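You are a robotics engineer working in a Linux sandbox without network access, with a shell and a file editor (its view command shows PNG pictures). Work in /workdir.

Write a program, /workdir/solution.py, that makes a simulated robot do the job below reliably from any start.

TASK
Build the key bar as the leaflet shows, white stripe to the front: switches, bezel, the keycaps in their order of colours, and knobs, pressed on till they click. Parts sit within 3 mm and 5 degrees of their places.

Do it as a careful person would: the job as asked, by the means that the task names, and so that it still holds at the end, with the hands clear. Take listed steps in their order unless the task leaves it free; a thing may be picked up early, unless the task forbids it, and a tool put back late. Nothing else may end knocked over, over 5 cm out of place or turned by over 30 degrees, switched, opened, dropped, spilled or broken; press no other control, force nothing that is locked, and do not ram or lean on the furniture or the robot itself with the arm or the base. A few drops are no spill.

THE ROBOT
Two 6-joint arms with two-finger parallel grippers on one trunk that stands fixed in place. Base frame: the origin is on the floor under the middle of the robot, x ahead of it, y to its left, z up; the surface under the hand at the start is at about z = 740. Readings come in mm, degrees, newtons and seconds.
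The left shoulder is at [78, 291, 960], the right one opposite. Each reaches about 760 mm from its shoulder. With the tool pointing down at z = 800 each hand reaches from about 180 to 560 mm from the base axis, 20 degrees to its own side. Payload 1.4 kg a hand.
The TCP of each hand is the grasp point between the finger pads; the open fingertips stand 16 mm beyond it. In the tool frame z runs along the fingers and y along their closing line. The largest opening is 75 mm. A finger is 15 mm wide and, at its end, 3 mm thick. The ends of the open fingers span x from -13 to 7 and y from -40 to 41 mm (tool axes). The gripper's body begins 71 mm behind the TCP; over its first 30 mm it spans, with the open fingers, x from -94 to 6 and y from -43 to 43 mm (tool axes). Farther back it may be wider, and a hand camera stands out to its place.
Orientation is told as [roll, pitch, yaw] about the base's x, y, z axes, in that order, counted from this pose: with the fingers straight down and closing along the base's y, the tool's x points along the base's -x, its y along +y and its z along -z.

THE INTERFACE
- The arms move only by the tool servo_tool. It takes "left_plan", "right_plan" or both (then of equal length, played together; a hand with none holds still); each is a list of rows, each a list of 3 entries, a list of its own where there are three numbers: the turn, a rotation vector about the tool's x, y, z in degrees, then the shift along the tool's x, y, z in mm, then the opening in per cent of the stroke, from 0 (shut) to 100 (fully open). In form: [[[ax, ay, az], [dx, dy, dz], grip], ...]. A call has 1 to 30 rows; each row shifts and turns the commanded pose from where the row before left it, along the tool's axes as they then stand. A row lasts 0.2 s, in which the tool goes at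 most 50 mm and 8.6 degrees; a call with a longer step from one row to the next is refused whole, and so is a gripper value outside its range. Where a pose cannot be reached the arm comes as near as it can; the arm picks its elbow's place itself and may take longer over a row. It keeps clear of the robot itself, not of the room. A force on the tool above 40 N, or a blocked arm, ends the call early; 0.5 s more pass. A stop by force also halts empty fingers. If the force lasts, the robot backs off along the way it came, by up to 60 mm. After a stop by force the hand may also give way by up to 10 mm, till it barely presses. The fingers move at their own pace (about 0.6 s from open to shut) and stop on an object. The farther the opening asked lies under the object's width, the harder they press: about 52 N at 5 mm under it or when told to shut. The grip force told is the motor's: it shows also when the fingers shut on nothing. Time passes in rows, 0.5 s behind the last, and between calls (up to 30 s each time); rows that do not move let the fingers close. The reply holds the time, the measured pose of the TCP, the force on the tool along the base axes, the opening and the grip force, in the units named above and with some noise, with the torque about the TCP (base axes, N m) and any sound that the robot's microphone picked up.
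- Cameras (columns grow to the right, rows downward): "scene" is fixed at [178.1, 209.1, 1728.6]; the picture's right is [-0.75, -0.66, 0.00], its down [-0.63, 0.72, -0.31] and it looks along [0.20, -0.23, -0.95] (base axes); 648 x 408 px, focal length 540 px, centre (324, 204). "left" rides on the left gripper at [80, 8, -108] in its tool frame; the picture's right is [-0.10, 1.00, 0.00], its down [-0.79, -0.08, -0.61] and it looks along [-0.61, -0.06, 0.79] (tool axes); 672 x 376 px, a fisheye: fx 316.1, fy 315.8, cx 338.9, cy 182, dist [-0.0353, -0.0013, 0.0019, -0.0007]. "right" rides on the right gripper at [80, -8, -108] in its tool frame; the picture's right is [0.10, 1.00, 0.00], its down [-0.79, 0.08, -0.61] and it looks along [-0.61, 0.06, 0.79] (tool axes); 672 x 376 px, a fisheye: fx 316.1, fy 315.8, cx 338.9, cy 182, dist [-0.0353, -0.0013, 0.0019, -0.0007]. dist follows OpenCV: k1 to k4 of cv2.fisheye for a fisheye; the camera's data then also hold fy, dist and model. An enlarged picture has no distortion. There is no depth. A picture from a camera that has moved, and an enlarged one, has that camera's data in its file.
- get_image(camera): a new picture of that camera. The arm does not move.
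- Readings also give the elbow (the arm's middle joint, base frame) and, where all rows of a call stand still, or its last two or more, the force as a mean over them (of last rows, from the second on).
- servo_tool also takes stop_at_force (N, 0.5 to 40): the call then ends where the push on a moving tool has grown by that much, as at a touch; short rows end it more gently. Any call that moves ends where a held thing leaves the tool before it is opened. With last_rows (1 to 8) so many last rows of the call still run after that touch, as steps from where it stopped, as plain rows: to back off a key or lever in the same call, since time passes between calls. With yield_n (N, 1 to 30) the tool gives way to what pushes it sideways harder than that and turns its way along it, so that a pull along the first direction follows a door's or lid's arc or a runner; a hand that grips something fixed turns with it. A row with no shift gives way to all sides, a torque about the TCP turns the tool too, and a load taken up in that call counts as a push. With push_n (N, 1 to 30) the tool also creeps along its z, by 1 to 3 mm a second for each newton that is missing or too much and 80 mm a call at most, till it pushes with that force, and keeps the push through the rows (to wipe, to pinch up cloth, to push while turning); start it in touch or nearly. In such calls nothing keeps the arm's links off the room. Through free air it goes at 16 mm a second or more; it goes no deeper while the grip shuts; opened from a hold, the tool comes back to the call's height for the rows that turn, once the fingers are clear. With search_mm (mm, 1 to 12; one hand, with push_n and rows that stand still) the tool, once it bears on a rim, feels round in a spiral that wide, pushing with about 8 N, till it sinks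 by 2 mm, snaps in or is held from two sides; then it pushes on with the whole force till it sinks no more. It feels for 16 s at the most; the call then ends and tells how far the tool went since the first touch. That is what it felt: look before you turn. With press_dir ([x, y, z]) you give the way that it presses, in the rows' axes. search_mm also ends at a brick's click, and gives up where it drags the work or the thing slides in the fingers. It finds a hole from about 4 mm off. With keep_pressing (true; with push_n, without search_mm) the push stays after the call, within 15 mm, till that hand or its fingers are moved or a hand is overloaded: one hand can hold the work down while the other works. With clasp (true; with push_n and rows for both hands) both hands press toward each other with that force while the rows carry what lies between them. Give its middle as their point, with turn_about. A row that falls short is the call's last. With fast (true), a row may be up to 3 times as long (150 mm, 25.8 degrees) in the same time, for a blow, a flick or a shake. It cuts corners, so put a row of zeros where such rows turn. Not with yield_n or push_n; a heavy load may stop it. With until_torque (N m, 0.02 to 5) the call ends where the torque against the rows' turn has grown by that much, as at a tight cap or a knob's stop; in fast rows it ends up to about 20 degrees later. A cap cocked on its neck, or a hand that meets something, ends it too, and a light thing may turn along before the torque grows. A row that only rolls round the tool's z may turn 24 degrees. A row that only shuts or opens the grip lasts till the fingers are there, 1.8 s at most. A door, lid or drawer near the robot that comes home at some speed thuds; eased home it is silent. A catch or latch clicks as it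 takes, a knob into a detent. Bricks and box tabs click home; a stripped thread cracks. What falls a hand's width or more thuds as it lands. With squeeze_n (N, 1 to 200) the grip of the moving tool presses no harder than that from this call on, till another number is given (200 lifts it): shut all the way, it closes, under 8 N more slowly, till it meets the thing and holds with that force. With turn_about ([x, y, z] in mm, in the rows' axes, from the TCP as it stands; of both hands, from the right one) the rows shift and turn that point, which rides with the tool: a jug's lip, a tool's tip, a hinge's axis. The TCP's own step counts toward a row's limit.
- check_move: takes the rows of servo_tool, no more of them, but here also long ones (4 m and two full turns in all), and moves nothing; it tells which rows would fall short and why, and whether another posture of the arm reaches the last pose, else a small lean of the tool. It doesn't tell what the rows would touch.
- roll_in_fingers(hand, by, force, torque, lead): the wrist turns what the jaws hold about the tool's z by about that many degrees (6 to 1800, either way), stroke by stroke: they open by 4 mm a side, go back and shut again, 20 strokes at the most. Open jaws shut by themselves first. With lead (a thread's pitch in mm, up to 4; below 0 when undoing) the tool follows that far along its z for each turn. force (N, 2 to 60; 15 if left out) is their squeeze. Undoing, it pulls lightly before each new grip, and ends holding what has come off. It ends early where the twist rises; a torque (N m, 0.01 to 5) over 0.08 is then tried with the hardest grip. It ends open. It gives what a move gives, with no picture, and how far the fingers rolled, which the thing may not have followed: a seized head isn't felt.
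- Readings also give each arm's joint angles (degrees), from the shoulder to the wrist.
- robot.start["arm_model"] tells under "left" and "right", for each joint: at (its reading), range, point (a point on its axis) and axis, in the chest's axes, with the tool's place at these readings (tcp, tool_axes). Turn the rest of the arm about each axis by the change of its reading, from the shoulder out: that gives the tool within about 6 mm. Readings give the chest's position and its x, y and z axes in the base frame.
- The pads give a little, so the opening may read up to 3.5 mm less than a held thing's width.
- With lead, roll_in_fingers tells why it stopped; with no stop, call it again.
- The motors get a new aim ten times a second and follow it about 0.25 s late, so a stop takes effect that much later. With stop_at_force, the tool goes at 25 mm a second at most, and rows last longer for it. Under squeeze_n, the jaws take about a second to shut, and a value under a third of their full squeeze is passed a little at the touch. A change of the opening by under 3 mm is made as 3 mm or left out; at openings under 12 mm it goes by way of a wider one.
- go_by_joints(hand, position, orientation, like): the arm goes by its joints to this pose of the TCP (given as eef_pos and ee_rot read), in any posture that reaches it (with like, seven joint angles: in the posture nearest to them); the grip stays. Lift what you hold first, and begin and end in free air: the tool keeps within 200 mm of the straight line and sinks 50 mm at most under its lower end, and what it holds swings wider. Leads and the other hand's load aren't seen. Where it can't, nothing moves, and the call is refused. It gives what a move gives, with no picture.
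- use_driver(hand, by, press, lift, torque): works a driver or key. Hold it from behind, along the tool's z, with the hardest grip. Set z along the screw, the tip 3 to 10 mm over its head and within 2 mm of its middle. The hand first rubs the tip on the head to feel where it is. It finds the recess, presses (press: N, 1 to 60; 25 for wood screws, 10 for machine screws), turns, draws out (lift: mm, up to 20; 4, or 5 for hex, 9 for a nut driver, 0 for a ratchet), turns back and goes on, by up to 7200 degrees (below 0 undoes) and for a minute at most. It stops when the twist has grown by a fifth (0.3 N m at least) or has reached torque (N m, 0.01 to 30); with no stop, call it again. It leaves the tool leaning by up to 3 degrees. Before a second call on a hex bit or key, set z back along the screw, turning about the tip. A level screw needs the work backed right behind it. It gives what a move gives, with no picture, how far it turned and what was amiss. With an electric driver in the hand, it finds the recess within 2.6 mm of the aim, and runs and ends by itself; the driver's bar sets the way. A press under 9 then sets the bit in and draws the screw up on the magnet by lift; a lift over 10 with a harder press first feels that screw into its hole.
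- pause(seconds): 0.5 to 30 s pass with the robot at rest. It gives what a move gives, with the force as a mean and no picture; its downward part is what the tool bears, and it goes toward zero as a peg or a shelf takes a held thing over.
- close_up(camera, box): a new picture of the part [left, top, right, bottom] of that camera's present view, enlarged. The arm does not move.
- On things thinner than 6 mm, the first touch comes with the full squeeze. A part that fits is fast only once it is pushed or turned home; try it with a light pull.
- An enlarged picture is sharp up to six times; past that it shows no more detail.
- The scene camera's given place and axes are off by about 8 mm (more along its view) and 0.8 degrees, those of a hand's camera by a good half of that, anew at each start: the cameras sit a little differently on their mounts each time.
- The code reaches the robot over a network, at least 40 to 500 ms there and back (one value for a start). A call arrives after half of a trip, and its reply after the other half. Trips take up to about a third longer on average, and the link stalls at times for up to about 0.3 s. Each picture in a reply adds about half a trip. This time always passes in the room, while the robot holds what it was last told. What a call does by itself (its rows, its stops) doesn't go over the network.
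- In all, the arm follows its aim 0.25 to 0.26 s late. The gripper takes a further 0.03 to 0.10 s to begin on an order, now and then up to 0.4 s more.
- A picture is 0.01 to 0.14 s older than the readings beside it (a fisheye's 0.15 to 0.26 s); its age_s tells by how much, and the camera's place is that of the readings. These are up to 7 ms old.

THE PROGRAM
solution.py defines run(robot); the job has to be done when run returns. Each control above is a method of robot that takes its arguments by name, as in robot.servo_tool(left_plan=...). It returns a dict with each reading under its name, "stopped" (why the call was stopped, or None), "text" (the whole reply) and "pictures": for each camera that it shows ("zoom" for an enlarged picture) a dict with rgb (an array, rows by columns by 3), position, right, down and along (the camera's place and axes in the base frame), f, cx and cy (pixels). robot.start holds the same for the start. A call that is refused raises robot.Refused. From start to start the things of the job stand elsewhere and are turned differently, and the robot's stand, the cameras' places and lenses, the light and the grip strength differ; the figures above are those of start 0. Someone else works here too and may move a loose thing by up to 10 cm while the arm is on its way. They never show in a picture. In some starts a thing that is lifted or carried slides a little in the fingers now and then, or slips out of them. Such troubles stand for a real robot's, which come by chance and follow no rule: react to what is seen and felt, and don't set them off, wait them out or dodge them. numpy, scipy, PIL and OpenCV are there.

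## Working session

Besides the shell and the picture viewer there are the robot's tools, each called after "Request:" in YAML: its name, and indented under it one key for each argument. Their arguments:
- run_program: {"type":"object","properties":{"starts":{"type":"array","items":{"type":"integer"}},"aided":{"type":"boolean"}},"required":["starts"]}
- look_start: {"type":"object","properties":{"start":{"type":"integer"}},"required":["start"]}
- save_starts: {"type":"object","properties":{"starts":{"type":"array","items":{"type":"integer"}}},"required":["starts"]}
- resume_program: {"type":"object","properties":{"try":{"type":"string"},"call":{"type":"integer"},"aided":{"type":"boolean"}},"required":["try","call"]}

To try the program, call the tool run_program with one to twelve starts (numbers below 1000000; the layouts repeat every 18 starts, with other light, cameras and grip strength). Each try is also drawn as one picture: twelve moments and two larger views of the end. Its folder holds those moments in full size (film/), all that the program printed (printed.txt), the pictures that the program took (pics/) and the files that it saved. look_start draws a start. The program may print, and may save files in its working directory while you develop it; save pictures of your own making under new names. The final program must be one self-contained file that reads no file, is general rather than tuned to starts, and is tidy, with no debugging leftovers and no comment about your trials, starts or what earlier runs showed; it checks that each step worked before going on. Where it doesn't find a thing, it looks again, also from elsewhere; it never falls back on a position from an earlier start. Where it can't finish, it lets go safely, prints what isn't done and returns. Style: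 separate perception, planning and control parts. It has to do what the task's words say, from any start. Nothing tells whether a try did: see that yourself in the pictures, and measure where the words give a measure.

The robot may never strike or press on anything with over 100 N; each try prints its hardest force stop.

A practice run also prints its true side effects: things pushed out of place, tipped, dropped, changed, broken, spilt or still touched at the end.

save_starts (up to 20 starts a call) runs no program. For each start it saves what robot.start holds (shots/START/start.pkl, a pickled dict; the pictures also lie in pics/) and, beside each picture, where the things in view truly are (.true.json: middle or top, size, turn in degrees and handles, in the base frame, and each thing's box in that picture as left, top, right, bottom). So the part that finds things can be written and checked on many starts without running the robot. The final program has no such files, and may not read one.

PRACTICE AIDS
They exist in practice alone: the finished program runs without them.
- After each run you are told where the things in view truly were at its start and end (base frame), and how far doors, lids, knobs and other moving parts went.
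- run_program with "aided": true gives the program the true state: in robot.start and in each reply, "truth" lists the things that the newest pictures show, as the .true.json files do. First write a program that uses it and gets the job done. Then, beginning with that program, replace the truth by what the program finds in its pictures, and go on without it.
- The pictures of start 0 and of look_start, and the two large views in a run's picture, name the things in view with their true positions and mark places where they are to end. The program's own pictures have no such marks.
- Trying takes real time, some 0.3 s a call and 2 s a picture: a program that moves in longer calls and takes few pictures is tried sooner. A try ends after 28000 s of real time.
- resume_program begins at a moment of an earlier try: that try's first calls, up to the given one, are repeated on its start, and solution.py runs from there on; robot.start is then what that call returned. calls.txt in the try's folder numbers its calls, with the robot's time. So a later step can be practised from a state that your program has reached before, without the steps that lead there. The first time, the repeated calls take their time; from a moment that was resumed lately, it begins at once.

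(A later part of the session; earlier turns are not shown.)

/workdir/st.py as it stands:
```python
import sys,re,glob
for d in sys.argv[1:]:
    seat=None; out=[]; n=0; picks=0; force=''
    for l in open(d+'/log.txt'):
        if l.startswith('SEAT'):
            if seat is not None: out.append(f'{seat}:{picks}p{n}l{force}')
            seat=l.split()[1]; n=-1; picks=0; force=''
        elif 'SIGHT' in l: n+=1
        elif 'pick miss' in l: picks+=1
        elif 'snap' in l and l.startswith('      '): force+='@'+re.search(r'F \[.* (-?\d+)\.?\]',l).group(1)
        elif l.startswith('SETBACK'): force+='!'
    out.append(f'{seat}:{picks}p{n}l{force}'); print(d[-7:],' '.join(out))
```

Request:
run_program:
  starts: [94,106,107,108,109,110,111,112,113,115,117,121]

```text
start 94: the program ran to its end; ended at 815 s after 494 calls; force stops 0; side effects: none; picture: runs/055_start94/film.png
truly, at the start (base frame, mm): key bar case middle [445.0, 63.0, 758.0], turned -59.0 degrees; wooden bezel middle [573.0, 211.0, 756.0], turned -99.0 degrees; key switch middle [344.0, 305.0, 755.0], turned -69.0 degrees; key switch middle [357.0, 271.0, 755.0], turned -69.0 degrees; key switch middle [370.0, 238.0, 755.0], turned -69.0 degrees; key switch middle [379.0, 319.0, 755.0], turned -69.0 degrees; key switch middle [392.0, 285.0, 755.0], turned -69.0 degrees; key switch middle [405.0, 252.0, 755.0], turned -69.0 degrees; red keycap middle [481.0, -174.0, 746.0], turned -81.0 degrees; orange keycap middle [422.0, -205.0, 746.0], turned -107.0 degrees; yellow keycap middle [470.0, -94.0, 746.0], turned -63.0 degrees; green keycap middle [407.0, -155.0, 746.0], turned -125.0 degrees; blue keycap middle [298.0, 54.0, 746.0], turned -164.0 degrees; white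 keycap middle [360.0, -117.0, 746.0], turned -79.0 degrees; black volume knob middle [571.0, -72.0, 748.0], turned -85.0 degrees; black volume knob middle [559.0, -126.0, 748.0], turned -98.0 degrees
truly, at the end (base frame, mm): key bar case middle [377.0, 26.0, 758.0], turned -89.0 degrees; wooden bezel middle [377.0, 26.0, 763.0], turned -89.0 degrees; key switch middle [377.0, -3.0, 763.0], turned -89.0 degrees; key switch middle [377.0, 36.0, 763.0], turned -89.0 degrees; key switch middle [376.0, 74.0, 763.0], turned -88.0 degrees; key switch middle [378.0, -22.0, 763.0], turned -89.0 degrees; key switch middle [377.0, 17.0, 763.0], turned -89.0 degrees; key switch middle [377.0, 55.0, 763.0], turned -89.0 degrees; red keycap middle [376.0, 74.0, 773.0], turned 2.0 degrees; orange keycap middle [377.0, 55.0, 773.0], turned 1.0 degrees; yellow keycap middle [377.0, 36.0, 773.0], turned 91.0 degrees; green keycap middle [377.0, 17.0, 773.0], turned 1.0 degrees; blue keycap middle [377.0, -3.0, 773.0], turned 91.0 degrees; white keycap middle [378.0, -22.0, 773.0], turned 1.0 degrees; black volume knob middle [378.0, -54.0, 775.0], turned -18.0 degrees; black volume knob middle [376.0, 106.0, 775.0], turned 73.0 degrees
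The key bar is built.

start 106: the program ran to its end; ended at 891 s after 603 calls; force stops 0; side effects: none; picture: runs/055_start106/film.png
truly, at the start (base frame, mm): key bar case middle [520.0, 15.0, 758.0], turned 96.0 degrees; wooden bezel middle [619.0, 191.0, 756.0], turned -93.0 degrees; key switch middle [436.0, 258.0, 755.0], turned -108.0 degrees; key switch middle [425.0, 224.0, 755.0], turned -108.0 degrees; key switch middle [414.0, 190.0, 755.0], turned -108.0 degrees; key switch middle [472.0, 246.0, 755.0], turned -108.0 degrees; key switch middle [461.0, 212.0, 755.0], turned -108.0 degrees; key switch middle [450.0, 178.0, 755.0], turned -108.0 degrees; red keycap middle [449.0, -123.0, 746.0], turned -110.0 degrees; orange keycap middle [671.0, -150.0, 746.0], turned 89.0 degrees; yellow keycap middle [642.0, -86.0, 746.0], turned -69.0 degrees; green keycap middle [601.0, -135.0, 746.0], turned -68.0 degrees; blue keycap middle [505.0, -191.0, 746.0], turned -116.0 degrees; white keycap middle [418.0, -230.0, 746.0], turned -70.0 degrees; black volume knob middle [719.0, -149.0, 748.0], turned -110.0 degrees; black volume knob middle [591.0, -225.0, 748.0], turned -108.0 degrees
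truly, at the end (base frame, mm): key bar case middle [407.0, 27.0, 758.0], turned -91.0 degrees; wooden bezel middle [406.0, 27.0, 763.0], turned -90.0 degrees; key switch middle [407.0, 75.0, 763.0], turned 180.0 degrees; key switch middle [407.0, -1.0, 763.0], turned 180.0 degrees; key switch middle [407.0, 56.0, 763.0], turned 180.0 degrees; key switch middle [407.0, 18.0, 763.0], turned 180.0 degrees; key switch middle [406.0, -20.0, 763.0], turned 180.0 degrees; key switch middle [407.0, 37.0, 763.0], turned -91.0 degrees; red keycap middle [407.0, 75.0, 773.0], turned 0.0 degrees; orange keycap middle [407.0, 56.0, 773.0], turned -1.0 degrees; yellow keycap middle [407.0, 37.0, 773.0], turned -1.0 degrees; green keycap middle [407.0, 18.0, 773.0], turned -1.0 degrees; blue keycap middle [407.0, -1.0, 773.0], turned -90.0 degrees; white keycap middle [406.0, -20.0, 773.0], turned 89.0 degrees; black volume knob middle [406.0, -53.0, 775.0], turned 60.0 degrees; black volume knob middle [408.0, 107.0, 775.0], turned -32.0 degrees
The key bar is built.

start 107: the program ran to its end; ended at 628 s after 488 calls; force stops 0; side effects: none; picture: runs/055_start107/film.png
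truly, at the start (base frame, mm): key bar case middle [512.0, 50.0, 758.0], turned -162.0 degrees; wooden bezel middle [537.0, 264.0, 756.0], turned -99.0 degrees; key switch middle [394.0, 283.0, 755.0], turned -119.0 degrees; key switch middle [377.0, 251.0, 755.0], turned -119.0 degrees; key switch middle [359.0, 220.0, 755.0], turned -119.0 degrees; key switch middle [428.0, 264.0, 755.0], turned -119.0 degrees; key switch middle [410.0, 233.0, 755.0], turned -119.0 degrees; key switch middle [393.0, 201.0, 755.0], turned -119.0 degrees; red keycap middle [326.0, -9.0, 746.0], turned -92.0 degrees; orange keycap middle [471.0, -199.0, 746.0], turned -111.0 degrees; yellow keycap middle [418.0, -69.0, 746.0], turned -75.0 degrees; green keycap middle [496.0, -86.0, 746.0], turned 77.0 degrees; blue keycap middle [318.0, 53.0, 746.0], turned -95.0 degrees; white keycap middle [427.0, -107.0, 746.0], turned -81.0 degrees; black volume knob middle [510.0, -36.0, 748.0], turned -174.0 degrees; black volume knob middle [492.0, -139.0, 748.0], turned 106.0 degrees
truly, at the end (base frame, mm): key bar case middle [395.0, 35.0, 758.0], turned -90.0 degrees; wooden bezel middle [396.0, 35.0, 763.0], turned -90.0 degrees; key switch middle [395.0, 44.0, 763.0], turned -180.0 degrees; key switch middle [395.0, 6.0, 763.0], turned -180.0 degrees; key switch middle [396.0, 82.0, 763.0], turned -180.0 degrees; key switch middle [395.0, 63.0, 763.0], turned 179.0 degrees; key switch middle [395.0, -13.0, 763.0], turned -180.0 degrees; key switch middle [395.0, 25.0, 763.0], turned 180.0 degrees; red keycap middle [396.0, 82.0, 773.0], turned -180.0 degrees; orange keycap middle [395.0, 63.0, 773.0], turned -89.0 degrees; yellow keycap middle [395.0, 44.0, 773.0], turned -90.0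 degrees; green keycap middle [395.0, 25.0, 773.0], turned -180.0 degrees; blue keycap middle [395.0, 6.0, 773.0], turned -179.0 degrees; white keycap middle [395.0, -13.0, 773.0], turned 0.0 degrees; black volume knob middle [395.0, -45.0, 775.0], turned 137.0 degrees; black volume knob middle [396.0, 115.0, 775.0], turned 92.0 degrees
The key bar is built.

start 108: the program ran to its end; ended at 673 s after 493 calls; force stops 0; side effects: none; picture: runs/055_start108/film.png
truly, at the start (base frame, mm): key bar case middle [389.0, 25.0, 758.0], turned -47.0 degrees; wooden bezel middle [574.0, 166.0, 756.0], turned -97.0 degrees; key switch middle [377.0, 280.0, 755.0], turned -116.0 degrees; key switch middle [361.0, 248.0, 755.0], turned -116.0 degrees; key switch middle [346.0, 216.0, 755.0], turned -116.0 degrees; key switch middle [411.0, 264.0, 755.0], turned -116.0 degrees; key switch middle [395.0, 232.0, 755.0], turned -116.0 degrees; key switch middle [380.0, 199.0, 755.0], turned -116.0 degrees; red keycap middle [464.0, -169.0, 746.0], turned -122.0 degrees; orange keycap middle [317.0, -228.0, 746.0], turned 87.0 degrees; yellow keycap middle [536.0, -155.0, 746.0], turned -117.0 degrees; green keycap middle [425.0, -92.0, 746.0], turned -96.0 degrees; blue keycap middle [330.0, -147.0, 746.0], turned -76.0 degrees; white keycap middle [381.0, -238.0, 746.0], turned -57.0 degrees; black volume knob middle [597.0, -71.0, 748.0], turned -78.0 degrees; black volume knob middle [581.0, -190.0, 748.0], turned -119.0 degrees
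truly, at the end (base frame, mm): key bar case middle [367.0, 12.0, 758.0], turned -89.0 degrees; wooden bezel middle [367.0, 12.0, 763.0], turned -89.0 degrees; key switch middle [367.0, 41.0, 763.0], turned -179.0 degrees; key switch middle [366.0, 60.0, 763.0], turned -179.0 degrees; key switch middle [367.0, 22.0, 763.0], turned -89.0 degrees; key switch middle [367.0, -16.0, 763.0], turned -179.0 degrees; key switch middle [367.0, 3.0, 763.0], turned 91.0 degrees; key switch middle [367.0, -35.0, 763.0], turned -179.0 degrees; red keycap middle [366.0, 60.0, 773.0], turned -89.0 degrees; orange keycap middle [367.0, 41.0, 773.0], turned -179.0 degrees; yellow keycap middle [367.0, 22.0, 773.0], turned 2.0 degrees; green keycap middle [367.0, 3.0, 773.0], turned 1.0 degrees; blue keycap middle [367.0, -16.0, 773.0], turned 1.0 degrees; white keycap middle [367.0, -35.0, 773.0], turned 91.0 degrees; black volume knob middle [368.0, -68.0, 775.0], turned 52.0 degrees; black volume knob middle [366.0, 92.0, 775.0], turned -122.0 degrees
The key bar is built.

start 109: the program ran to its end; ended at 706 s after 515 calls; force stops 0; side effects: none; picture: runs/055_start109/film.png
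truly, at the start (base frame, mm): key bar case middle [389.0, -55.0, 758.0], turned -101.0 degrees; wooden bezel middle [530.0, -17.0, 756.0], turned -83.0 degrees; key switch middle [397.0, 193.0, 755.0], turned -57.0 degrees; key switch middle [416.0, 163.0, 755.0], turned -57.0 degrees; key switch middle [436.0, 132.0, 755.0], turned -57.0 degrees; key switch middle [428.0, 213.0, 755.0], turned -57.0 degrees; key switch middle [448.0, 183.0, 755.0], turned -57.0 degrees; key switch middle [468.0, 153.0, 755.0], turned -57.0 degrees; red keycap middle [478.0, -342.0, 746.0], turned -171.0 degrees; orange keycap middle [530.0, -306.0, 746.0], turned -92.0 degrees; yellow keycap middle [286.0, -83.0, 746.0], turned -88.0 degrees; green keycap middle [454.0, -206.0, 746.0], turned -112.0 degrees; blue keycap middle [408.0, -221.0, 746.0], turned -119.0 degrees; white keycap middle [322.0, -238.0, 746.0], turned -87.0 degrees; black volume knob middle [476.0, -246.0, 748.0], turned -95.0 degrees; black volume knob middle [538.0, -231.0, 748.0], turned -74.0 degrees
truly, at the end (base frame, mm): key bar case middle [359.0, -18.0, 758.0], turned -90.0 degrees; wooden bezel middle [359.0, -17.0, 763.0], turned -90.0 degrees; key switch middle [359.0, -8.0, 763.0], turned -90.0 degrees; key switch middle [359.0, -27.0, 763.0], turned -90.0 degrees; key switch middle [359.0, -46.0, 763.0], turned -90.0 degrees; key switch middle [359.0, -65.0, 763.0], turned -90.0 degrees; key switch middle [359.0, 11.0, 763.0], turned -90.0 degrees; key switch middle [359.0, 30.0, 763.0], turned -180.0 degrees; red keycap middle [359.0, 30.0, 773.0], turned 2.0 degrees; orange keycap middle [359.0, 11.0, 773.0], turned 91.0 degrees; yellow keycap middle [359.0, -8.0, 773.0], turned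 -90.0 degrees; green keycap middle [359.0, -27.0, 773.0], turned -90.0 degrees; blue keycap middle [359.0, -46.0, 773.0], turned 0.0 degrees; white keycap middle [359.0, -65.0, 773.0], turned 90.0 degrees; black volume knob middle [359.0, 62.0, 775.0], turned 72.0 degrees; black volume knob middle [359.0, -98.0, 775.0], turned 98.0 degrees
The key bar is built.

start 110: the program ran to its end; ended at 728 s after 487 calls; force stops 0; side effects: none; picture: runs/055_start110/film.png
truly, at the start (base frame, mm): key bar case middle [431.0, -13.0, 758.0], turned -150.0 degrees; wooden bezel middle [600.0, 173.0, 756.0], turned -98.0 degrees; key switch middle [464.0, 190.0, 755.0], turned -81.0 degrees; key switch middle [469.0, 155.0, 755.0], turned -81.0 degrees; key switch middle [475.0, 119.0, 755.0], turned -81.0 degrees; key switch middle [501.0, 196.0, 755.0], turned -81.0 degrees; key switch middle [507.0, 161.0, 755.0], turned -81.0 degrees; key switch middle [512.0, 125.0, 755.0], turned -81.0 degrees; red keycap middle [394.0, -223.0, 746.0], turned -70.0 degrees; orange keycap middle [548.0, -281.0, 746.0], turned -47.0 degrees; yellow keycap middle [541.0, -196.0, 746.0], turned -94.0 degrees; green keycap middle [374.0, -157.0, 746.0], turned -98.0 degrees; blue keycap middle [335.0, -124.0, 746.0], turned -99.0 degrees; white keycap middle [403.0, -301.0, 746.0], turned -93.0 degrees; black volume knob middle [506.0, -120.0, 748.0], turned -103.0 degrees; black volume knob middle [611.0, -228.0, 748.0], turned 166.0 degrees
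truly, at the end (base frame, mm): key bar case middle [386.0, 6.0, 758.0], turned -90.0 degrees; wooden bezel middle [386.0, 6.0, 763.0], turned 90.0 degrees; key switch middle [386.0, -4.0, 763.0], turned -90.0 degrees; key switch middle [386.0, 53.0, 763.0], turned -90.0 degrees; key switch middle [386.0, 15.0, 763.0], turned -90.0 degrees; key switch middle [386.0, 34.0, 763.0], turned -90.0 degrees; key switch middle [386.0, -23.0, 763.0], turned -90.0 degrees; key switch middle [386.0, -42.0, 763.0], turned -90.0 degrees; red keycap middle [386.0, 53.0, 773.0], turned 91.0 degrees; orange keycap middle [386.0, 34.0, 773.0], turned 90.0 degrees; yellow keycap middle [386.0, 15.0, 773.0], turned -90.0 degrees; green keycap middle [386.0, -4.0, 773.0], turned 0.0 degrees; blue keycap middle [386.0, -23.0, 773.0], turned 0.0 degrees; white keycap middle [386.0, -42.0, 773.0], turned 90.0 degrees; black volume knob middle [386.0, 86.0, 775.0], turned -100.0 degrees; black volume knob middle [386.0, -74.0, 775.0], turned 134.0 degrees
The key bar is built.

start 111: the program ran to its end; ended at 951 s after 628 calls; force stops 0; side effects: none; picture: runs/055_start111/film.png
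truly, at the start (base frame, mm): key bar case middle [579.0, 9.0, 758.0], turned -147.0 degrees; wooden bezel middle [620.0, 215.0, 756.0], turned -88.0 degrees; key switch middle [412.0, 290.0, 755.0], turned -70.0 degrees; key switch middle [425.0, 256.0, 755.0], turned -70.0 degrees; key switch middle [437.0, 222.0, 755.0], turned -70.0 degrees; key switch middle [448.0, 303.0, 755.0], turned -70.0 degrees; key switch middle [461.0, 269.0, 755.0], turned -70.0 degrees; key switch middle [473.0, 235.0, 755.0], turned -70.0 degrees; red keycap middle [453.0, -50.0, 746.0], turned -113.0 degrees; orange keycap middle [360.0, -144.0, 746.0], turned 99.0 degrees; yellow keycap middle [522.0, -123.0, 746.0], turned -103.0 degrees; green keycap middle [467.0, -165.0, 746.0], turned -65.0 degrees; blue keycap middle [531.0, -161.0, 746.0], turned -63.0 degrees; white keycap middle [352.0, -240.0, 746.0], turned -77.0 degrees; black volume knob middle [646.0, -114.0, 748.0], turned -109.0 degrees; black volume knob middle [587.0, -165.0, 748.0], turned 76.0 degrees
truly, at the end (base frame, mm): key bar case middle [386.0, 4.0, 758.0], turned -91.0 degrees; wooden bezel middle [386.0, 5.0, 763.0], turned -91.0 degrees; key switch middle [387.0, 52.0, 763.0], turned -91.0 degrees; key switch middle [386.0, -5.0, 763.0], turned -91.0 degrees; key switch middle [386.0, 14.0, 763.0], turned -91.0 degrees; key switch middle [386.0, 33.0, 763.0], turned -92.0 degrees; key switch middle [385.0, -43.0, 763.0], turned -91.0 degrees; key switch middle [385.0, -24.0, 763.0], turned -91.0 degrees; red keycap middle [387.0, 52.0, 773.0], turned 89.0 degrees; orange keycap middle [386.0, 33.0, 773.0], turned 179.0 degrees; yellow keycap middle [386.0, 14.0, 773.0], turned -91.0 degrees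; green keycap middle [386.0, -5.0, 773.0], turned 89.0 degrees; blue keycap middle [385.0, -24.0, 773.0], turned -91.0 degrees; white keycap middle [385.0, -43.0, 773.0], turned 89.0 degrees; black volume knob middle [384.0, -76.0, 775.0], turned 74.0 degrees; black volume knob middle [387.0, 84.0, 775.0], turned -16.0 degrees
Setback: the case is not where it was.
The key bar is built.

start 112: the program ran to its end; ended at 656 s after 510 calls; force stops 0; side effects: none; picture: runs/055_start112/film.png
truly, at the start (base frame, mm): key bar case middle [445.0, 63.0, 758.0], turned -59.0 degrees; wooden bezel middle [573.0, 211.0, 756.0], turned -99.0 degrees; key switch middle [344.0, 305.0, 755.0], turned -69.0 degrees; key switch middle [357.0, 271.0, 755.0], turned -69.0 degrees; key switch middle [370.0, 238.0, 755.0], turned -69.0 degrees; key switch middle [379.0, 319.0, 755.0], turned -69.0 degrees; key switch middle [392.0, 285.0, 755.0], turned -69.0 degrees; key switch middle [405.0, 252.0, 755.0], turned -69.0 degrees; red keycap middle [481.0, -174.0, 746.0], turned -81.0 degrees; orange keycap middle [422.0, -205.0, 746.0], turned -107.0 degrees; yellow keycap middle [470.0, -94.0, 746.0], turned -63.0 degrees; green keycap middle [407.0, -155.0, 746.0], turned -125.0 degrees; blue keycap middle [298.0, 54.0, 746.0], turned -164.0 degrees; white keycap middle [360.0, -117.0, 746.0], turned -79.0 degrees; black volume knob middle [571.0, -72.0, 748.0], turned -85.0 degrees; black volume knob middle [559.0, -126.0, 748.0], turned -98.0 degrees
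truly, at the end (base frame, mm): key bar case middle [386.0, 24.0, 758.0], turned -90.0 degrees; wooden bezel middle [386.0, 25.0, 763.0], turned -89.0 degrees; key switch middle [385.0, 72.0, 763.0], turned -90.0 degrees; key switch middle [386.0, -4.0, 763.0], turned -90.0 degrees; key switch middle [386.0, 34.0, 763.0], turned -89.0 degrees; key switch middle [385.0, 53.0, 763.0], turned -90.0 degrees; key switch middle [386.0, -23.0, 763.0], turned -89.0 degrees; key switch middle [386.0, 15.0, 763.0], turned -90.0 degrees; red keycap middle [385.0, 72.0, 773.0], turned 1.0 degrees; orange keycap middle [385.0, 53.0, 773.0], turned 1.0 degrees; yellow keycap middle [386.0, 34.0, 773.0], turned 91.0 degrees; green keycap middle [386.0, 15.0, 773.0], turned 1.0 degrees; blue keycap middle [386.0, -4.0, 773.0], turned 90.0 degrees; white keycap middle [386.0, -23.0, 773.0], turned 1.0 degrees; black volume knob middle [386.0, -56.0, 775.0], turned 86.0 degrees; black volume knob middle [385.0, 104.0, 775.0], turned 78.0 degrees
The key bar is built.

start 113: the program ran to its end; ended at 773 s after 590 calls; force stops 0; side effects: none; picture: runs/055_start113/film.png
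truly, at the start (base frame, mm): key bar case middle [525.0, 18.0, 758.0], turned -107.0 degrees; wooden bezel middle [660.0, 197.0, 756.0], turned -97.0 degrees; key switch middle [479.0, 253.0, 755.0], turned -91.0 degrees; key switch middle [478.0, 217.0, 755.0], turned -91.0 degrees; key switch middle [477.0, 181.0, 755.0], turned -91.0 degrees; key switch middle [517.0, 253.0, 755.0], turned -91.0 degrees; key switch middle [516.0, 217.0, 755.0], turned -91.0 degrees; key switch middle [512.0, 150.0, 748.0], turned 67.0 degrees; red keycap middle [374.0, -76.0, 746.0], turned -100.0 degrees; orange keycap middle [588.0, -198.0, 746.0], turned -96.0 degrees; yellow keycap middle [389.0, -27.0, 746.0], turned -65.0 degrees; green keycap middle [396.0, -136.0, 746.0], turned -65.0 degrees; blue keycap middle [494.0, -128.0, 746.0], turned -116.0 degrees; white keycap middle [530.0, -223.0, 746.0], turned -134.0 degrees; black volume knob middle [637.0, -67.0, 748.0], turned -94.0 degrees; black volume knob middle [576.0, -246.0, 748.0], turned -66.0 degrees
truly, at the end (base frame, mm): key bar case middle [404.0, 35.0, 758.0], turned -89.0 degrees; wooden bezel middle [404.0, 35.0, 763.0], turned -89.0 degrees; key switch middle [404.0, 63.0, 763.0], turned -89.0 degrees; key switch middle [404.0, 25.0, 763.0], turned -90.0 degrees; key switch middle [404.0, 82.0, 763.0], turned -89.0 degrees; key switch middle [404.0, 44.0, 763.0], turned -89.0 degrees; key switch middle [405.0, 6.0, 763.0], turned -89.0 degrees; key switch middle [405.0, -13.0, 763.0], turned 91.0 degrees; red keycap middle [404.0, 82.0, 773.0], turned -89.0 degrees; orange keycap middle [404.0, 63.0, 773.0], turned 1.0 degrees; yellow keycap middle [404.0, 44.0, 773.0], turned -179.0 degrees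; green keycap middle [404.0, 25.0, 773.0], turned 91.0 degrees; blue keycap middle [405.0, 6.0, 773.0], turned 1.0 degrees; white keycap middle [405.0, -13.0, 773.0], turned 1.0 degrees; black volume knob middle [405.0, -45.0, 775.0], turned -120.0 degrees; black volume knob middle [403.0, 115.0, 775.0], turned -32.0 degrees
Setback: the left arm stopped in row 21 (left hand): the held thing left the tool; the commanded pose is now the measured one.
The key bar is built.

start 115: the program ran to its end; ended at 771 s after 563 calls; force stops 0; side effects: none; picture: runs/055_start115/film.png
truly, at the start (base frame, mm): key bar case middle [324.0, 235.0, 758.0], turned -91.0 degrees; wooden bezel middle [555.0, 299.0, 756.0], turned -96.0 degrees; key switch middle [423.0, 344.0, 755.0], turned -100.0 degrees; key switch middle [417.0, 308.0, 755.0], turned -100.0 degrees; key switch middle [396.0, 242.0, 748.0], turned -3.0 degrees; key switch middle [460.0, 337.0, 755.0], turned -100.0 degrees; key switch middle [454.0, 302.0, 755.0], turned -100.0 degrees; key switch middle [448.0, 266.0, 755.0], turned -100.0 degrees; red keycap middle [481.0, 34.0, 746.0], turned -82.0 degrees; orange keycap middle [561.0, -37.0, 746.0], turned -82.0 degrees; yellow keycap middle [512.0, -46.0, 746.0], turned -65.0 degrees; green keycap middle [529.0, 20.0, 746.0], turned -125.0 degrees; blue keycap middle [314.0, 38.0, 746.0], turned 27.0 degrees; white keycap middle [442.0, -157.0, 746.0], turned -108.0 degrees; black volume knob middle [418.0, 37.0, 748.0], turned -75.0 degrees; black volume knob middle [640.0, -91.0, 748.0], turned -103.0 degrees
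truly, at the end (base frame, mm): key bar case middle [323.0, 233.0, 758.0], turned -92.0 degrees; wooden bezel middle [323.0, 233.0, 763.0], turned -92.0 degrees; key switch middle [324.0, 261.0, 763.0], turned -2.0 degrees; key switch middle [325.0, 280.0, 763.0], turned 88.0 degrees; key switch middle [322.0, 185.0, 763.0], turned -1.0 degrees; key switch middle [323.0, 223.0, 763.0], turned 178.0 degrees; key switch middle [324.0, 242.0, 763.0], turned 178.0 degrees; key switch middle [323.0, 204.0, 763.0], turned -92.0 degrees; red keycap middle [325.0, 280.0, 773.0], turned -92.0 degrees; orange keycap middle [324.0, 261.0, 773.0], turned -2.0 degrees; yellow keycap middle [324.0, 242.0, 773.0], turned -2.0 degrees; green keycap middle [323.0, 223.0, 773.0], turned 89.0 degrees; blue keycap middle [323.0, 204.0, 773.0], turned -92.0 degrees; white keycap middle [322.0, 185.0, 773.0], turned 179.0 degrees; black volume knob middle [326.0, 313.0, 775.0], turned -45.0 degrees; black volume knob middle [321.0, 153.0, 775.0], turned 150.0 degrees
The key bar is built.

start 117: the program ran to its end; ended at 851 s after 594 calls; force stops 0; side effects: none; picture: runs/055_start117/film.png
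truly, at the start (base frame, mm): key bar case middle [688.0, -256.0, 758.0], turned 92.0 degrees; wooden bezel middle [737.0, 25.0, 756.0], turned -96.0 degrees; key switch middle [496.0, 60.0, 755.0], turned -82.0 degrees; key switch middle [501.0, 24.0, 755.0], turned -82.0 degrees; key switch middle [473.0, -6.0, 748.0], turned 79.0 degrees; key switch middle [533.0, 65.0, 755.0], turned -82.0 degrees; key switch middle [538.0, 30.0, 755.0], turned -82.0 degrees; key switch middle [543.0, -6.0, 755.0], turned -82.0 degrees; red keycap middle [379.0, -248.0, 746.0], turned -87.0 degrees; orange keycap middle [445.0, -280.0, 746.0], turned -118.0 degrees; yellow keycap middle [482.0, -112.0, 746.0], turned -80.0 degrees; green keycap middle [519.0, -204.0, 746.0], turned 99.0 degrees; blue keycap middle [415.0, -88.0, 746.0], turned -75.0 degrees; white keycap middle [453.0, -217.0, 746.0], turned -67.0 degrees; black volume knob middle [582.0, -230.0, 748.0], turned -125.0 degrees; black volume knob middle [582.0, -294.0, 748.0], turned -63.0 degrees
truly, at the end (base frame, mm): key bar case middle [408.0, -84.0, 758.0], turned -90.0 degrees; wooden bezel middle [409.0, -84.0, 763.0], turned -90.0 degrees; key switch middle [408.0, -36.0, 763.0], turned -90.0 degrees; key switch middle [408.0, -56.0, 763.0], turned -90.0 degrees; key switch middle [408.0, -132.0, 763.0], turned 180.0 degrees; key switch middle [408.0, -113.0, 763.0], turned 180.0 degrees; key switch middle [408.0, -75.0, 763.0], turned -90.0 degrees; key switch middle [408.0, -94.0, 763.0], turned -90.0 degrees; red keycap middle [408.0, -36.0, 773.0], turned 89.0 degrees; orange keycap middle [408.0, -56.0, 773.0], turned -92.0 degrees; yellow keycap middle [408.0, -75.0, 773.0], turned -90.0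 degrees; green keycap middle [408.0, -94.0, 773.0], turned -91.0 degrees; blue keycap middle [408.0, -113.0, 773.0], turned -1.0 degrees; white keycap middle [408.0, -132.0, 773.0], turned 89.0 degrees; black volume knob middle [408.0, -164.0, 775.0], turned 64.0 degrees; black volume knob middle [408.0, -4.0, 775.0], turned -75.0 degrees
The key bar is built.

start 121: the program ran to its end; ended at 693 s after 538 calls; force stops 0; side effects: none; picture: runs/055_start121/film.png
truly, at the start (base frame, mm): key bar case middle [451.0, 96.0, 758.0], turned -96.0 degrees; wooden bezel middle [610.0, 143.0, 756.0], turned -68.0 degrees; key switch middle [393.0, 313.0, 755.0], turned -81.0 degrees; key switch middle [399.0, 278.0, 755.0], turned -81.0 degrees; key switch middle [414.0, 211.0, 748.0], turned -92.0 degrees; key switch middle [430.0, 319.0, 755.0], turned -81.0 degrees; key switch middle [436.0, 284.0, 755.0], turned -81.0 degrees; key switch middle [442.0, 248.0, 755.0], turned -81.0 degrees; red keycap middle [523.0, -82.0, 746.0], turned -116.0 degrees; orange keycap middle [562.0, -159.0, 746.0], turned 120.0 degrees; yellow keycap middle [459.0, -60.0, 746.0], turned -80.0 degrees; green keycap middle [464.0, -132.0, 746.0], turned -87.0 degrees; blue keycap middle [349.0, -4.0, 746.0], turned -84.0 degrees; white keycap middle [518.0, -183.0, 746.0], turned -88.0 degrees; black volume knob middle [569.0, -66.0, 748.0], turned -118.0 degrees; black volume knob middle [656.0, -74.0, 748.0], turned -82.0 degrees
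truly, at the end (base frame, mm): key bar case middle [399.0, 10.0, 758.0], turned -91.0 degrees; wooden bezel middle [399.0, 9.0, 763.0], turned -91.0 degrees; key switch middle [399.0, 0.0, 763.0], turned -90.0 degrees; key switch middle [400.0, 57.0, 763.0], turned -90.0 degrees; key switch middle [399.0, -38.0, 763.0], turned 89.0 degrees; key switch middle [399.0, -19.0, 763.0], turned -90.0 degrees; key switch middle [399.0, 38.0, 763.0], turned -91.0 degrees; key switch middle [399.0, 19.0, 763.0], turned -90.0 degrees; red keycap middle [400.0, 57.0, 773.0], turned 0.0 degrees; orange keycap middle [399.0, 38.0, 773.0], turned 89.0 degrees; yellow keycap middle [399.0, 19.0, 773.0], turned -91.0 degrees; green keycap middle [399.0, 0.0, 773.0], turned 0.0 degrees; blue keycap middle [399.0, -19.0, 773.0], turned 89.0 degrees; white keycap middle [399.0, -38.0, 773.0], turned -90.0 degrees; black volume knob middle [400.0, 90.0, 775.0], turned -69.0 degrees; black volume knob middle [398.0, -70.0, 775.0], turned 80.0 degrees
The key bar is built.
```

```bash
cd /workdir && python3 st.py runs/055_start* 2>&1 | cut -c1-200 | head -40; grep -h 'attitudes' runs/055_start*/log.txt | wc -l; for d in runs/055_start*; do grep -A2 'attitudes' $d/log.txt | grep -v '>\|^--\|hue' | paste - - | sed 's/  */ /g' | cut -c1-170; done | sort -k2,2n | head -50
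```

```text
tart106 0:2p5l@12 1:1p1l@11 2:1p4l@12 3:1p4l@12 4:1p2l@11 5:1p2l@14 6:4p4l 7:2p1l@12 8:3p5l@20 9:6p1l@10 10:2p2l@18 11:2p1l@18 12:2p2l@25 13:2p2l@19 14:7p3l@20
tart107 0:2p2l@5 1:1p2l@11 2:1p1l@12 3:2p1l@7 4:1p3l@14 5:1p2l@14 6:1p3l 7:1p1l@17 8:1p1l@18 9:1p1l@18 10:2p1l@12 11:2p1l@18 12:1p1l@14 13:2p5l@4 14:1p3l@18
tart108 0:1p1l@7 1:1p3l@7 2:2p1l@6 3:2p1l@9 4:1p3l@5 5:3p1l@8 6:2p2l 7:3p1l@12 8:1p1l@24 9:1p10l@24 10:1p2l@13 11:1p3l@20 12:2p2l@20 13:1p2l@5 14:4p1l@5
tart109 0:2p4l@12 1:2p2l@13 2:2p3l@13 3:1p1l@12 4:1p4l@10 5:1p2l@13 6:4p3l 7:2p1l@11 8:2p4l@20 9:1p2l@23 10:2p2l@24 11:1p1l@19 12:1p2l@23 13:2p3l@25 14:2p3l@18
tart110 0:2p2l@13 1:1p3l@12 2:1p3l@13 3:1p2l@13 4:4p3l@12 5:1p2l@13 6:4p2l 7:1p1l@13 8:2p1l@19 9:1p3l@18 10:1p1l@25 11:1p1l@20 12:2p1l@18 13:2p2l@20 14:3p2l@20
tart111 0:4p5l@12 1:1p3l@5 2:1p3l@12 3:1p7l@13 4:1p5l@9 5:1p6l@13 6:4p2l 7:3p2l@25 8:2p1l@12 9:2p2l@25 10:1p1l@16 11:1p1l@13 12:4p1l@15 13:4p2l@19 14:4p3l@12
tart112 0:2p2l@10 1:1p3l@4 2:1p2l@12 3:2p3l@14 4:2p3l@13 5:2p2l@11 6:4p2l 7:2p1l@19 8:1p3l@14 9:1p1l@18 10:1p2l@25 11:1p1l@23 12:2p1l@11 13:3p5l@13 14:4p1l@21
tart113 0:1p2l@7 1:1p2l@13 2:1p2l@8 3:1p2l@8 4:1p2l@6 5:5p1l@13 6:1p-1l! 6:2p3l 7:1p2l@13 8:2p1l@18 9:1p1l@30 10:2p1l@11 11:2p1l@19 12:1p1l@19 13:2p3l@13 14:2p1l@21
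tart115 0:1p2l@13 1:2p1l@10 2:1p2l@10 3:1p2l@11 4:1p1l@10 5:3p2l@9 6:3p2l 7:2p1l@17 8:7p1l@14 9:2p1l@11 10:4p2l@17 11:2p1l@18 12:4p10l@22 13:2p2l@24 14:5p2l@18
tart117 0:2p5l@6 1:4p2l@12 2:4p7l@4 3:2p2l@11 4:3p1l@13 5:4p2l@12 6:3p3l 7:2p1l@25 8:2p2l@18 9:1p1l@20 10:3p1l@13 11:3p1l@20 12:1p1l@13 13:1p1l@14 14:2p1l@20
tart121 0:1p2l@12 1:1p1l@12 2:1p2l@15 3:1p2l@13 4:1p2l@12 5:4p4l@6 6:4p3l 7:4p1l@17 8:1p2l@11 9:2p2l@13 10:1p1l@19 11:1p1l@20 12:1p1l@24 13:4p1l@18 14:5p1l@14
start94 0:1p3l@12 1:1p1l@13 2:2p2l@12 3:2p3l@12 4:1p1l@12 5:1p3l@13 6:4p3l 7:2p1l@19 8:1p2l@19 9:2p1l@18 10:1p2l@20 11:1p1l@11 12:1p1l@20 13:2p1l@19 14:6p2l@14
40
 located knob [ 1.01 0.72 3.09 0.34 -1.02 0. ] 0.82 124	
 located knob [ 1.05 0.62 1.92 0.46 -0.42 0. ] 0.8 118	
 located knob [ 1.1 -0.8 2.22 0.36 -0.35 0. ] 0.73 103	
 located knob [-0.22 0.34 2.16 0.2 0.04 0. ] 0.77 130	
 located knob [-0.39 1.83 1.39 0.72 -0.56 -0. ] 0.81 119	 attitudes 0.82 114 1 [(0.82, 115, 1), (0.99, 92, 179)]
 located knob [-0.96 2.92 0.79 0.59 -0.68 -0. ] 0.82 121	 attitudes 0.8 109 1 [(0.79, 108, 1), (0.83, 72, 179)]
 located knob [-2.05 2.42 2.81 0.54 -1.07 -0. ] 0.77 113	 attitudes 0.73 91 1 [(0.73, 92, 1), (0.81, 64, 177)]
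 located knob [-3.28 2.71 3.33 0.4 -0.84 0. ] 0.8 120	 attitudes 0.82 116 1 [(0.82, 116, 1), (0.96, 93, 176)]
 rivals [0.81]	 located knob [ 0.45 0.74 0.89 0.74 -0.33 -0. ] 0.82 122
 rivals [0.8]	 located knob [ 0.47 -0.01 2.61 0.68 -0.41 -0. ] 0.82 124
 attitudes 0.71 62 1 [(0.71, 62, 1), (0.55, 61, 97)]	 located switch [-1.12 -1.61 2.34 -0.65 -0.3 0.93] 0.71 71
 attitudes 0.73 100 1 [(0.78, 109, 4), (0.5, 46, 143)]	 located switch [-1.61 6.82 0.98 -0.47 -0.62 -0.09] 0.73 112
 attitudes 0.73 65 0 [(0.71, 60, 2), (0.49, 49, 80)]	 located switch [-1.69 -1.6 2. -0.18 -0.2 0.91] 0.73 73
 attitudes 0.73 89 0 [(0.73, 90, 0), (0.49, 49, 138)]	 located switch [ 0.85 0.76 3.01 0.24 -0.34 -0.67] 0.73 100
 attitudes 0.73 99 1 [(0.78, 107, 4), (0.52, 50, 144)]	 located switch [-4.22 -2.5 1.31 -0.5 -0.64 0.19] 0.73 111
 attitudes 0.75 101 1 [(0.8, 112, 4), (0.5, 52, 143)]	 located switch [ 0.08 0.48 1.55 0.81 0.5 -0.04] 0.75 112
 attitudes 0.75 87 0 [(0.7, 85, 0), (0.49, 49, 137)]	 located switch [ 0.55 -0.5 4.49 -0.42 -0.27 0.29] 0.75 97
 attitudes 0.77 103 1 [(0.77, 102, 1), (0.96, 84, 176)]	 rivals [0.82]
 attitudes 0.77 107 1 [(0.83, 118, 4), (0.47, 46, 144)]	 located switch [-1.53 0.73 0.98 1.23 0.43 0.25] 0.77 118
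 attitudes 0.77 118 0 [(0.77, 118, 0), (0.89, 87, 175)]	 rivals [0.73]
 attitudes 0.77 68 98 [(0.51, 54, 14), (0.77, 68, 98)]	 located switch [ 2.87 3.55 0.16 4.98 -3.86 -0.72] 0.77 75
 attitudes 0.77 91 1 [(0.76, 89, 0), (0.54, 59, 137)]	 located switch [ 0.8 0.93 3.9 -0.5 -0.25 0.49] 0.77 100
 attitudes 0.78 117 96 [(0.56, 46, 9), (0.79, 118, 96)]	 located switch [-2.38 3.23 1.09 1.28 -2.13 -0.07] 0.78 128
 attitudes 0.79 110 1 [(0.84, 121, 4), (0.57, 65, 142)]	 located switch [ 0.17 6.3 1.76 -0.81 -0.26 0.24] 0.79 119
 attitudes 0.79 121 1 [(0.78, 119, 1), (0.67, 59, 176)]	 located knob [ 2.53 -1.01 1.86 0.1 -0.87 -0. ] 0.79 132
 attitudes 0.79 121 1 [(0.8, 124, 1), (0.67, 61, 177)]	 located knob [-2.14 0.74 2.55 0.27 -0.47 0. ] 0.79 132
 attitudes 0.79 72 99 [(0.48, 48, 14), (0.82, 83, 78)]	 located switch [ 4.02 0.37 0.69 4.78 -6.2 -1.23] 0.79 79
 attitudes 0.8 111 1 [(0.8, 111, 1), (0.94, 89, 175)]	 rivals [0.8]
 attitudes 0.81 111 1 [(0.82, 111, 1), (0.98, 89, 178)]	 rivals [0.81]
 attitudes 0.81 112 1 [(0.81, 112, 2), (0.43, 41, 134)]	 located switch [-0.4 1.14 0.86 -0.36 0.96 -0.03] 0.81 120
 attitudes 0.82 102 1 [(0.78, 105, 0), (0.49, 50, 120)]	 located switch [-8.87 -0.52 9.38 0.27 -0.56 0.2 ] 0.82 109
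 attitudes 0.82 113 1 [(0.82, 112, 1), (0.97, 88, 179)]	 rivals [0.78]
 attitudes 0.82 116 1 [(0.81, 115, 1), (0.92, 88, 175)]	 rivals [0.76]
 attitudes 0.82 117 1 [(0.82, 117, 1), (0.71, 64, 172)]	 located knob [-3.41 2.25 1.31 0.34 -0.77 0. ] 0.82 125
 attitudes 0.82 125 1 [(0.81, 125, 1), (0.75, 68, 180)]	 located knob [ 1.04 0.43 3.38 0.22 -0.53 -0. ] 0.82 134
 attitudes 0.83 128 0 [(0.83, 129, 1), (0.72, 64, 180)]	 located knob [ 1.39 -2.17 0.54 0.02 -0.44 -0. ] 0.83 137
 attitudes 0.83 128 1 [(0.83, 130, 1), (0.72, 67, 178)]	 located knob [-2.06 1.47 2.01 0.38 -0.41 -0. ] 0.83 137
 attitudes 0.83 130 1 [(0.82, 129, 1), (0.71, 64, 178)]	 located knob [-2.16 -1.08 0.68 -0.05 -0.71 -0. ] 0.83 139
 attitudes 0.83 130 1 [(0.82, 129, 1), (0.72, 65, 179)]	 located knob [ 0.58 0.6 1.75 -0.05 -0.76 -0. ] 0.83 139
 attitudes 0.83 131 1 [(0.83, 130, 1), (0.71, 65, 179)]	 located knob [-3.31 1.69 0.21 0.27 -0.53 -0. ] 0.83 140
 attitudes 0.83 131 1 [(0.84, 131, 1), (0.73, 66, 179)]	 located knob [-0.64 -0.23 2.13 0.35 -0.38 -0. ] 0.83 139
 attitudes 0.84 123 81 [(0.56, 59, 1), (0.84, 123, 81)]	 located switch [-1.77 -1.51 0.36 -0.42 0.46 -0.1 ] 0.84 130
 attitudes 0.85 121 0 [(0.85, 123, 0), (0.92, 78, 179)]	 located knob [-2.62 -0.36 -0.91 -0.22 0.04 -0. ] 0.85 128
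 attitudes 0.86 133 0 [(0.86, 133, 0), (0.76, 66, 177)]	 located knob [-1.96 0.68 0.7 0.13 -0.37 0. ] 0.86 139
 attitudes 0.89 113 1 [(0.89, 114, 1), (0.42, 25, 95)]	 located switch [ 1.4 -4.67 3.29 0.36 0.69 0.16] 0.89 117
 attitudes 0.89 128 1 [(0.88, 127, 5), (0.62, 67, 160)]	 located switch [-10.33 -1.23 1.77 -0.92 0.91 -0.04] 0.89 133
```

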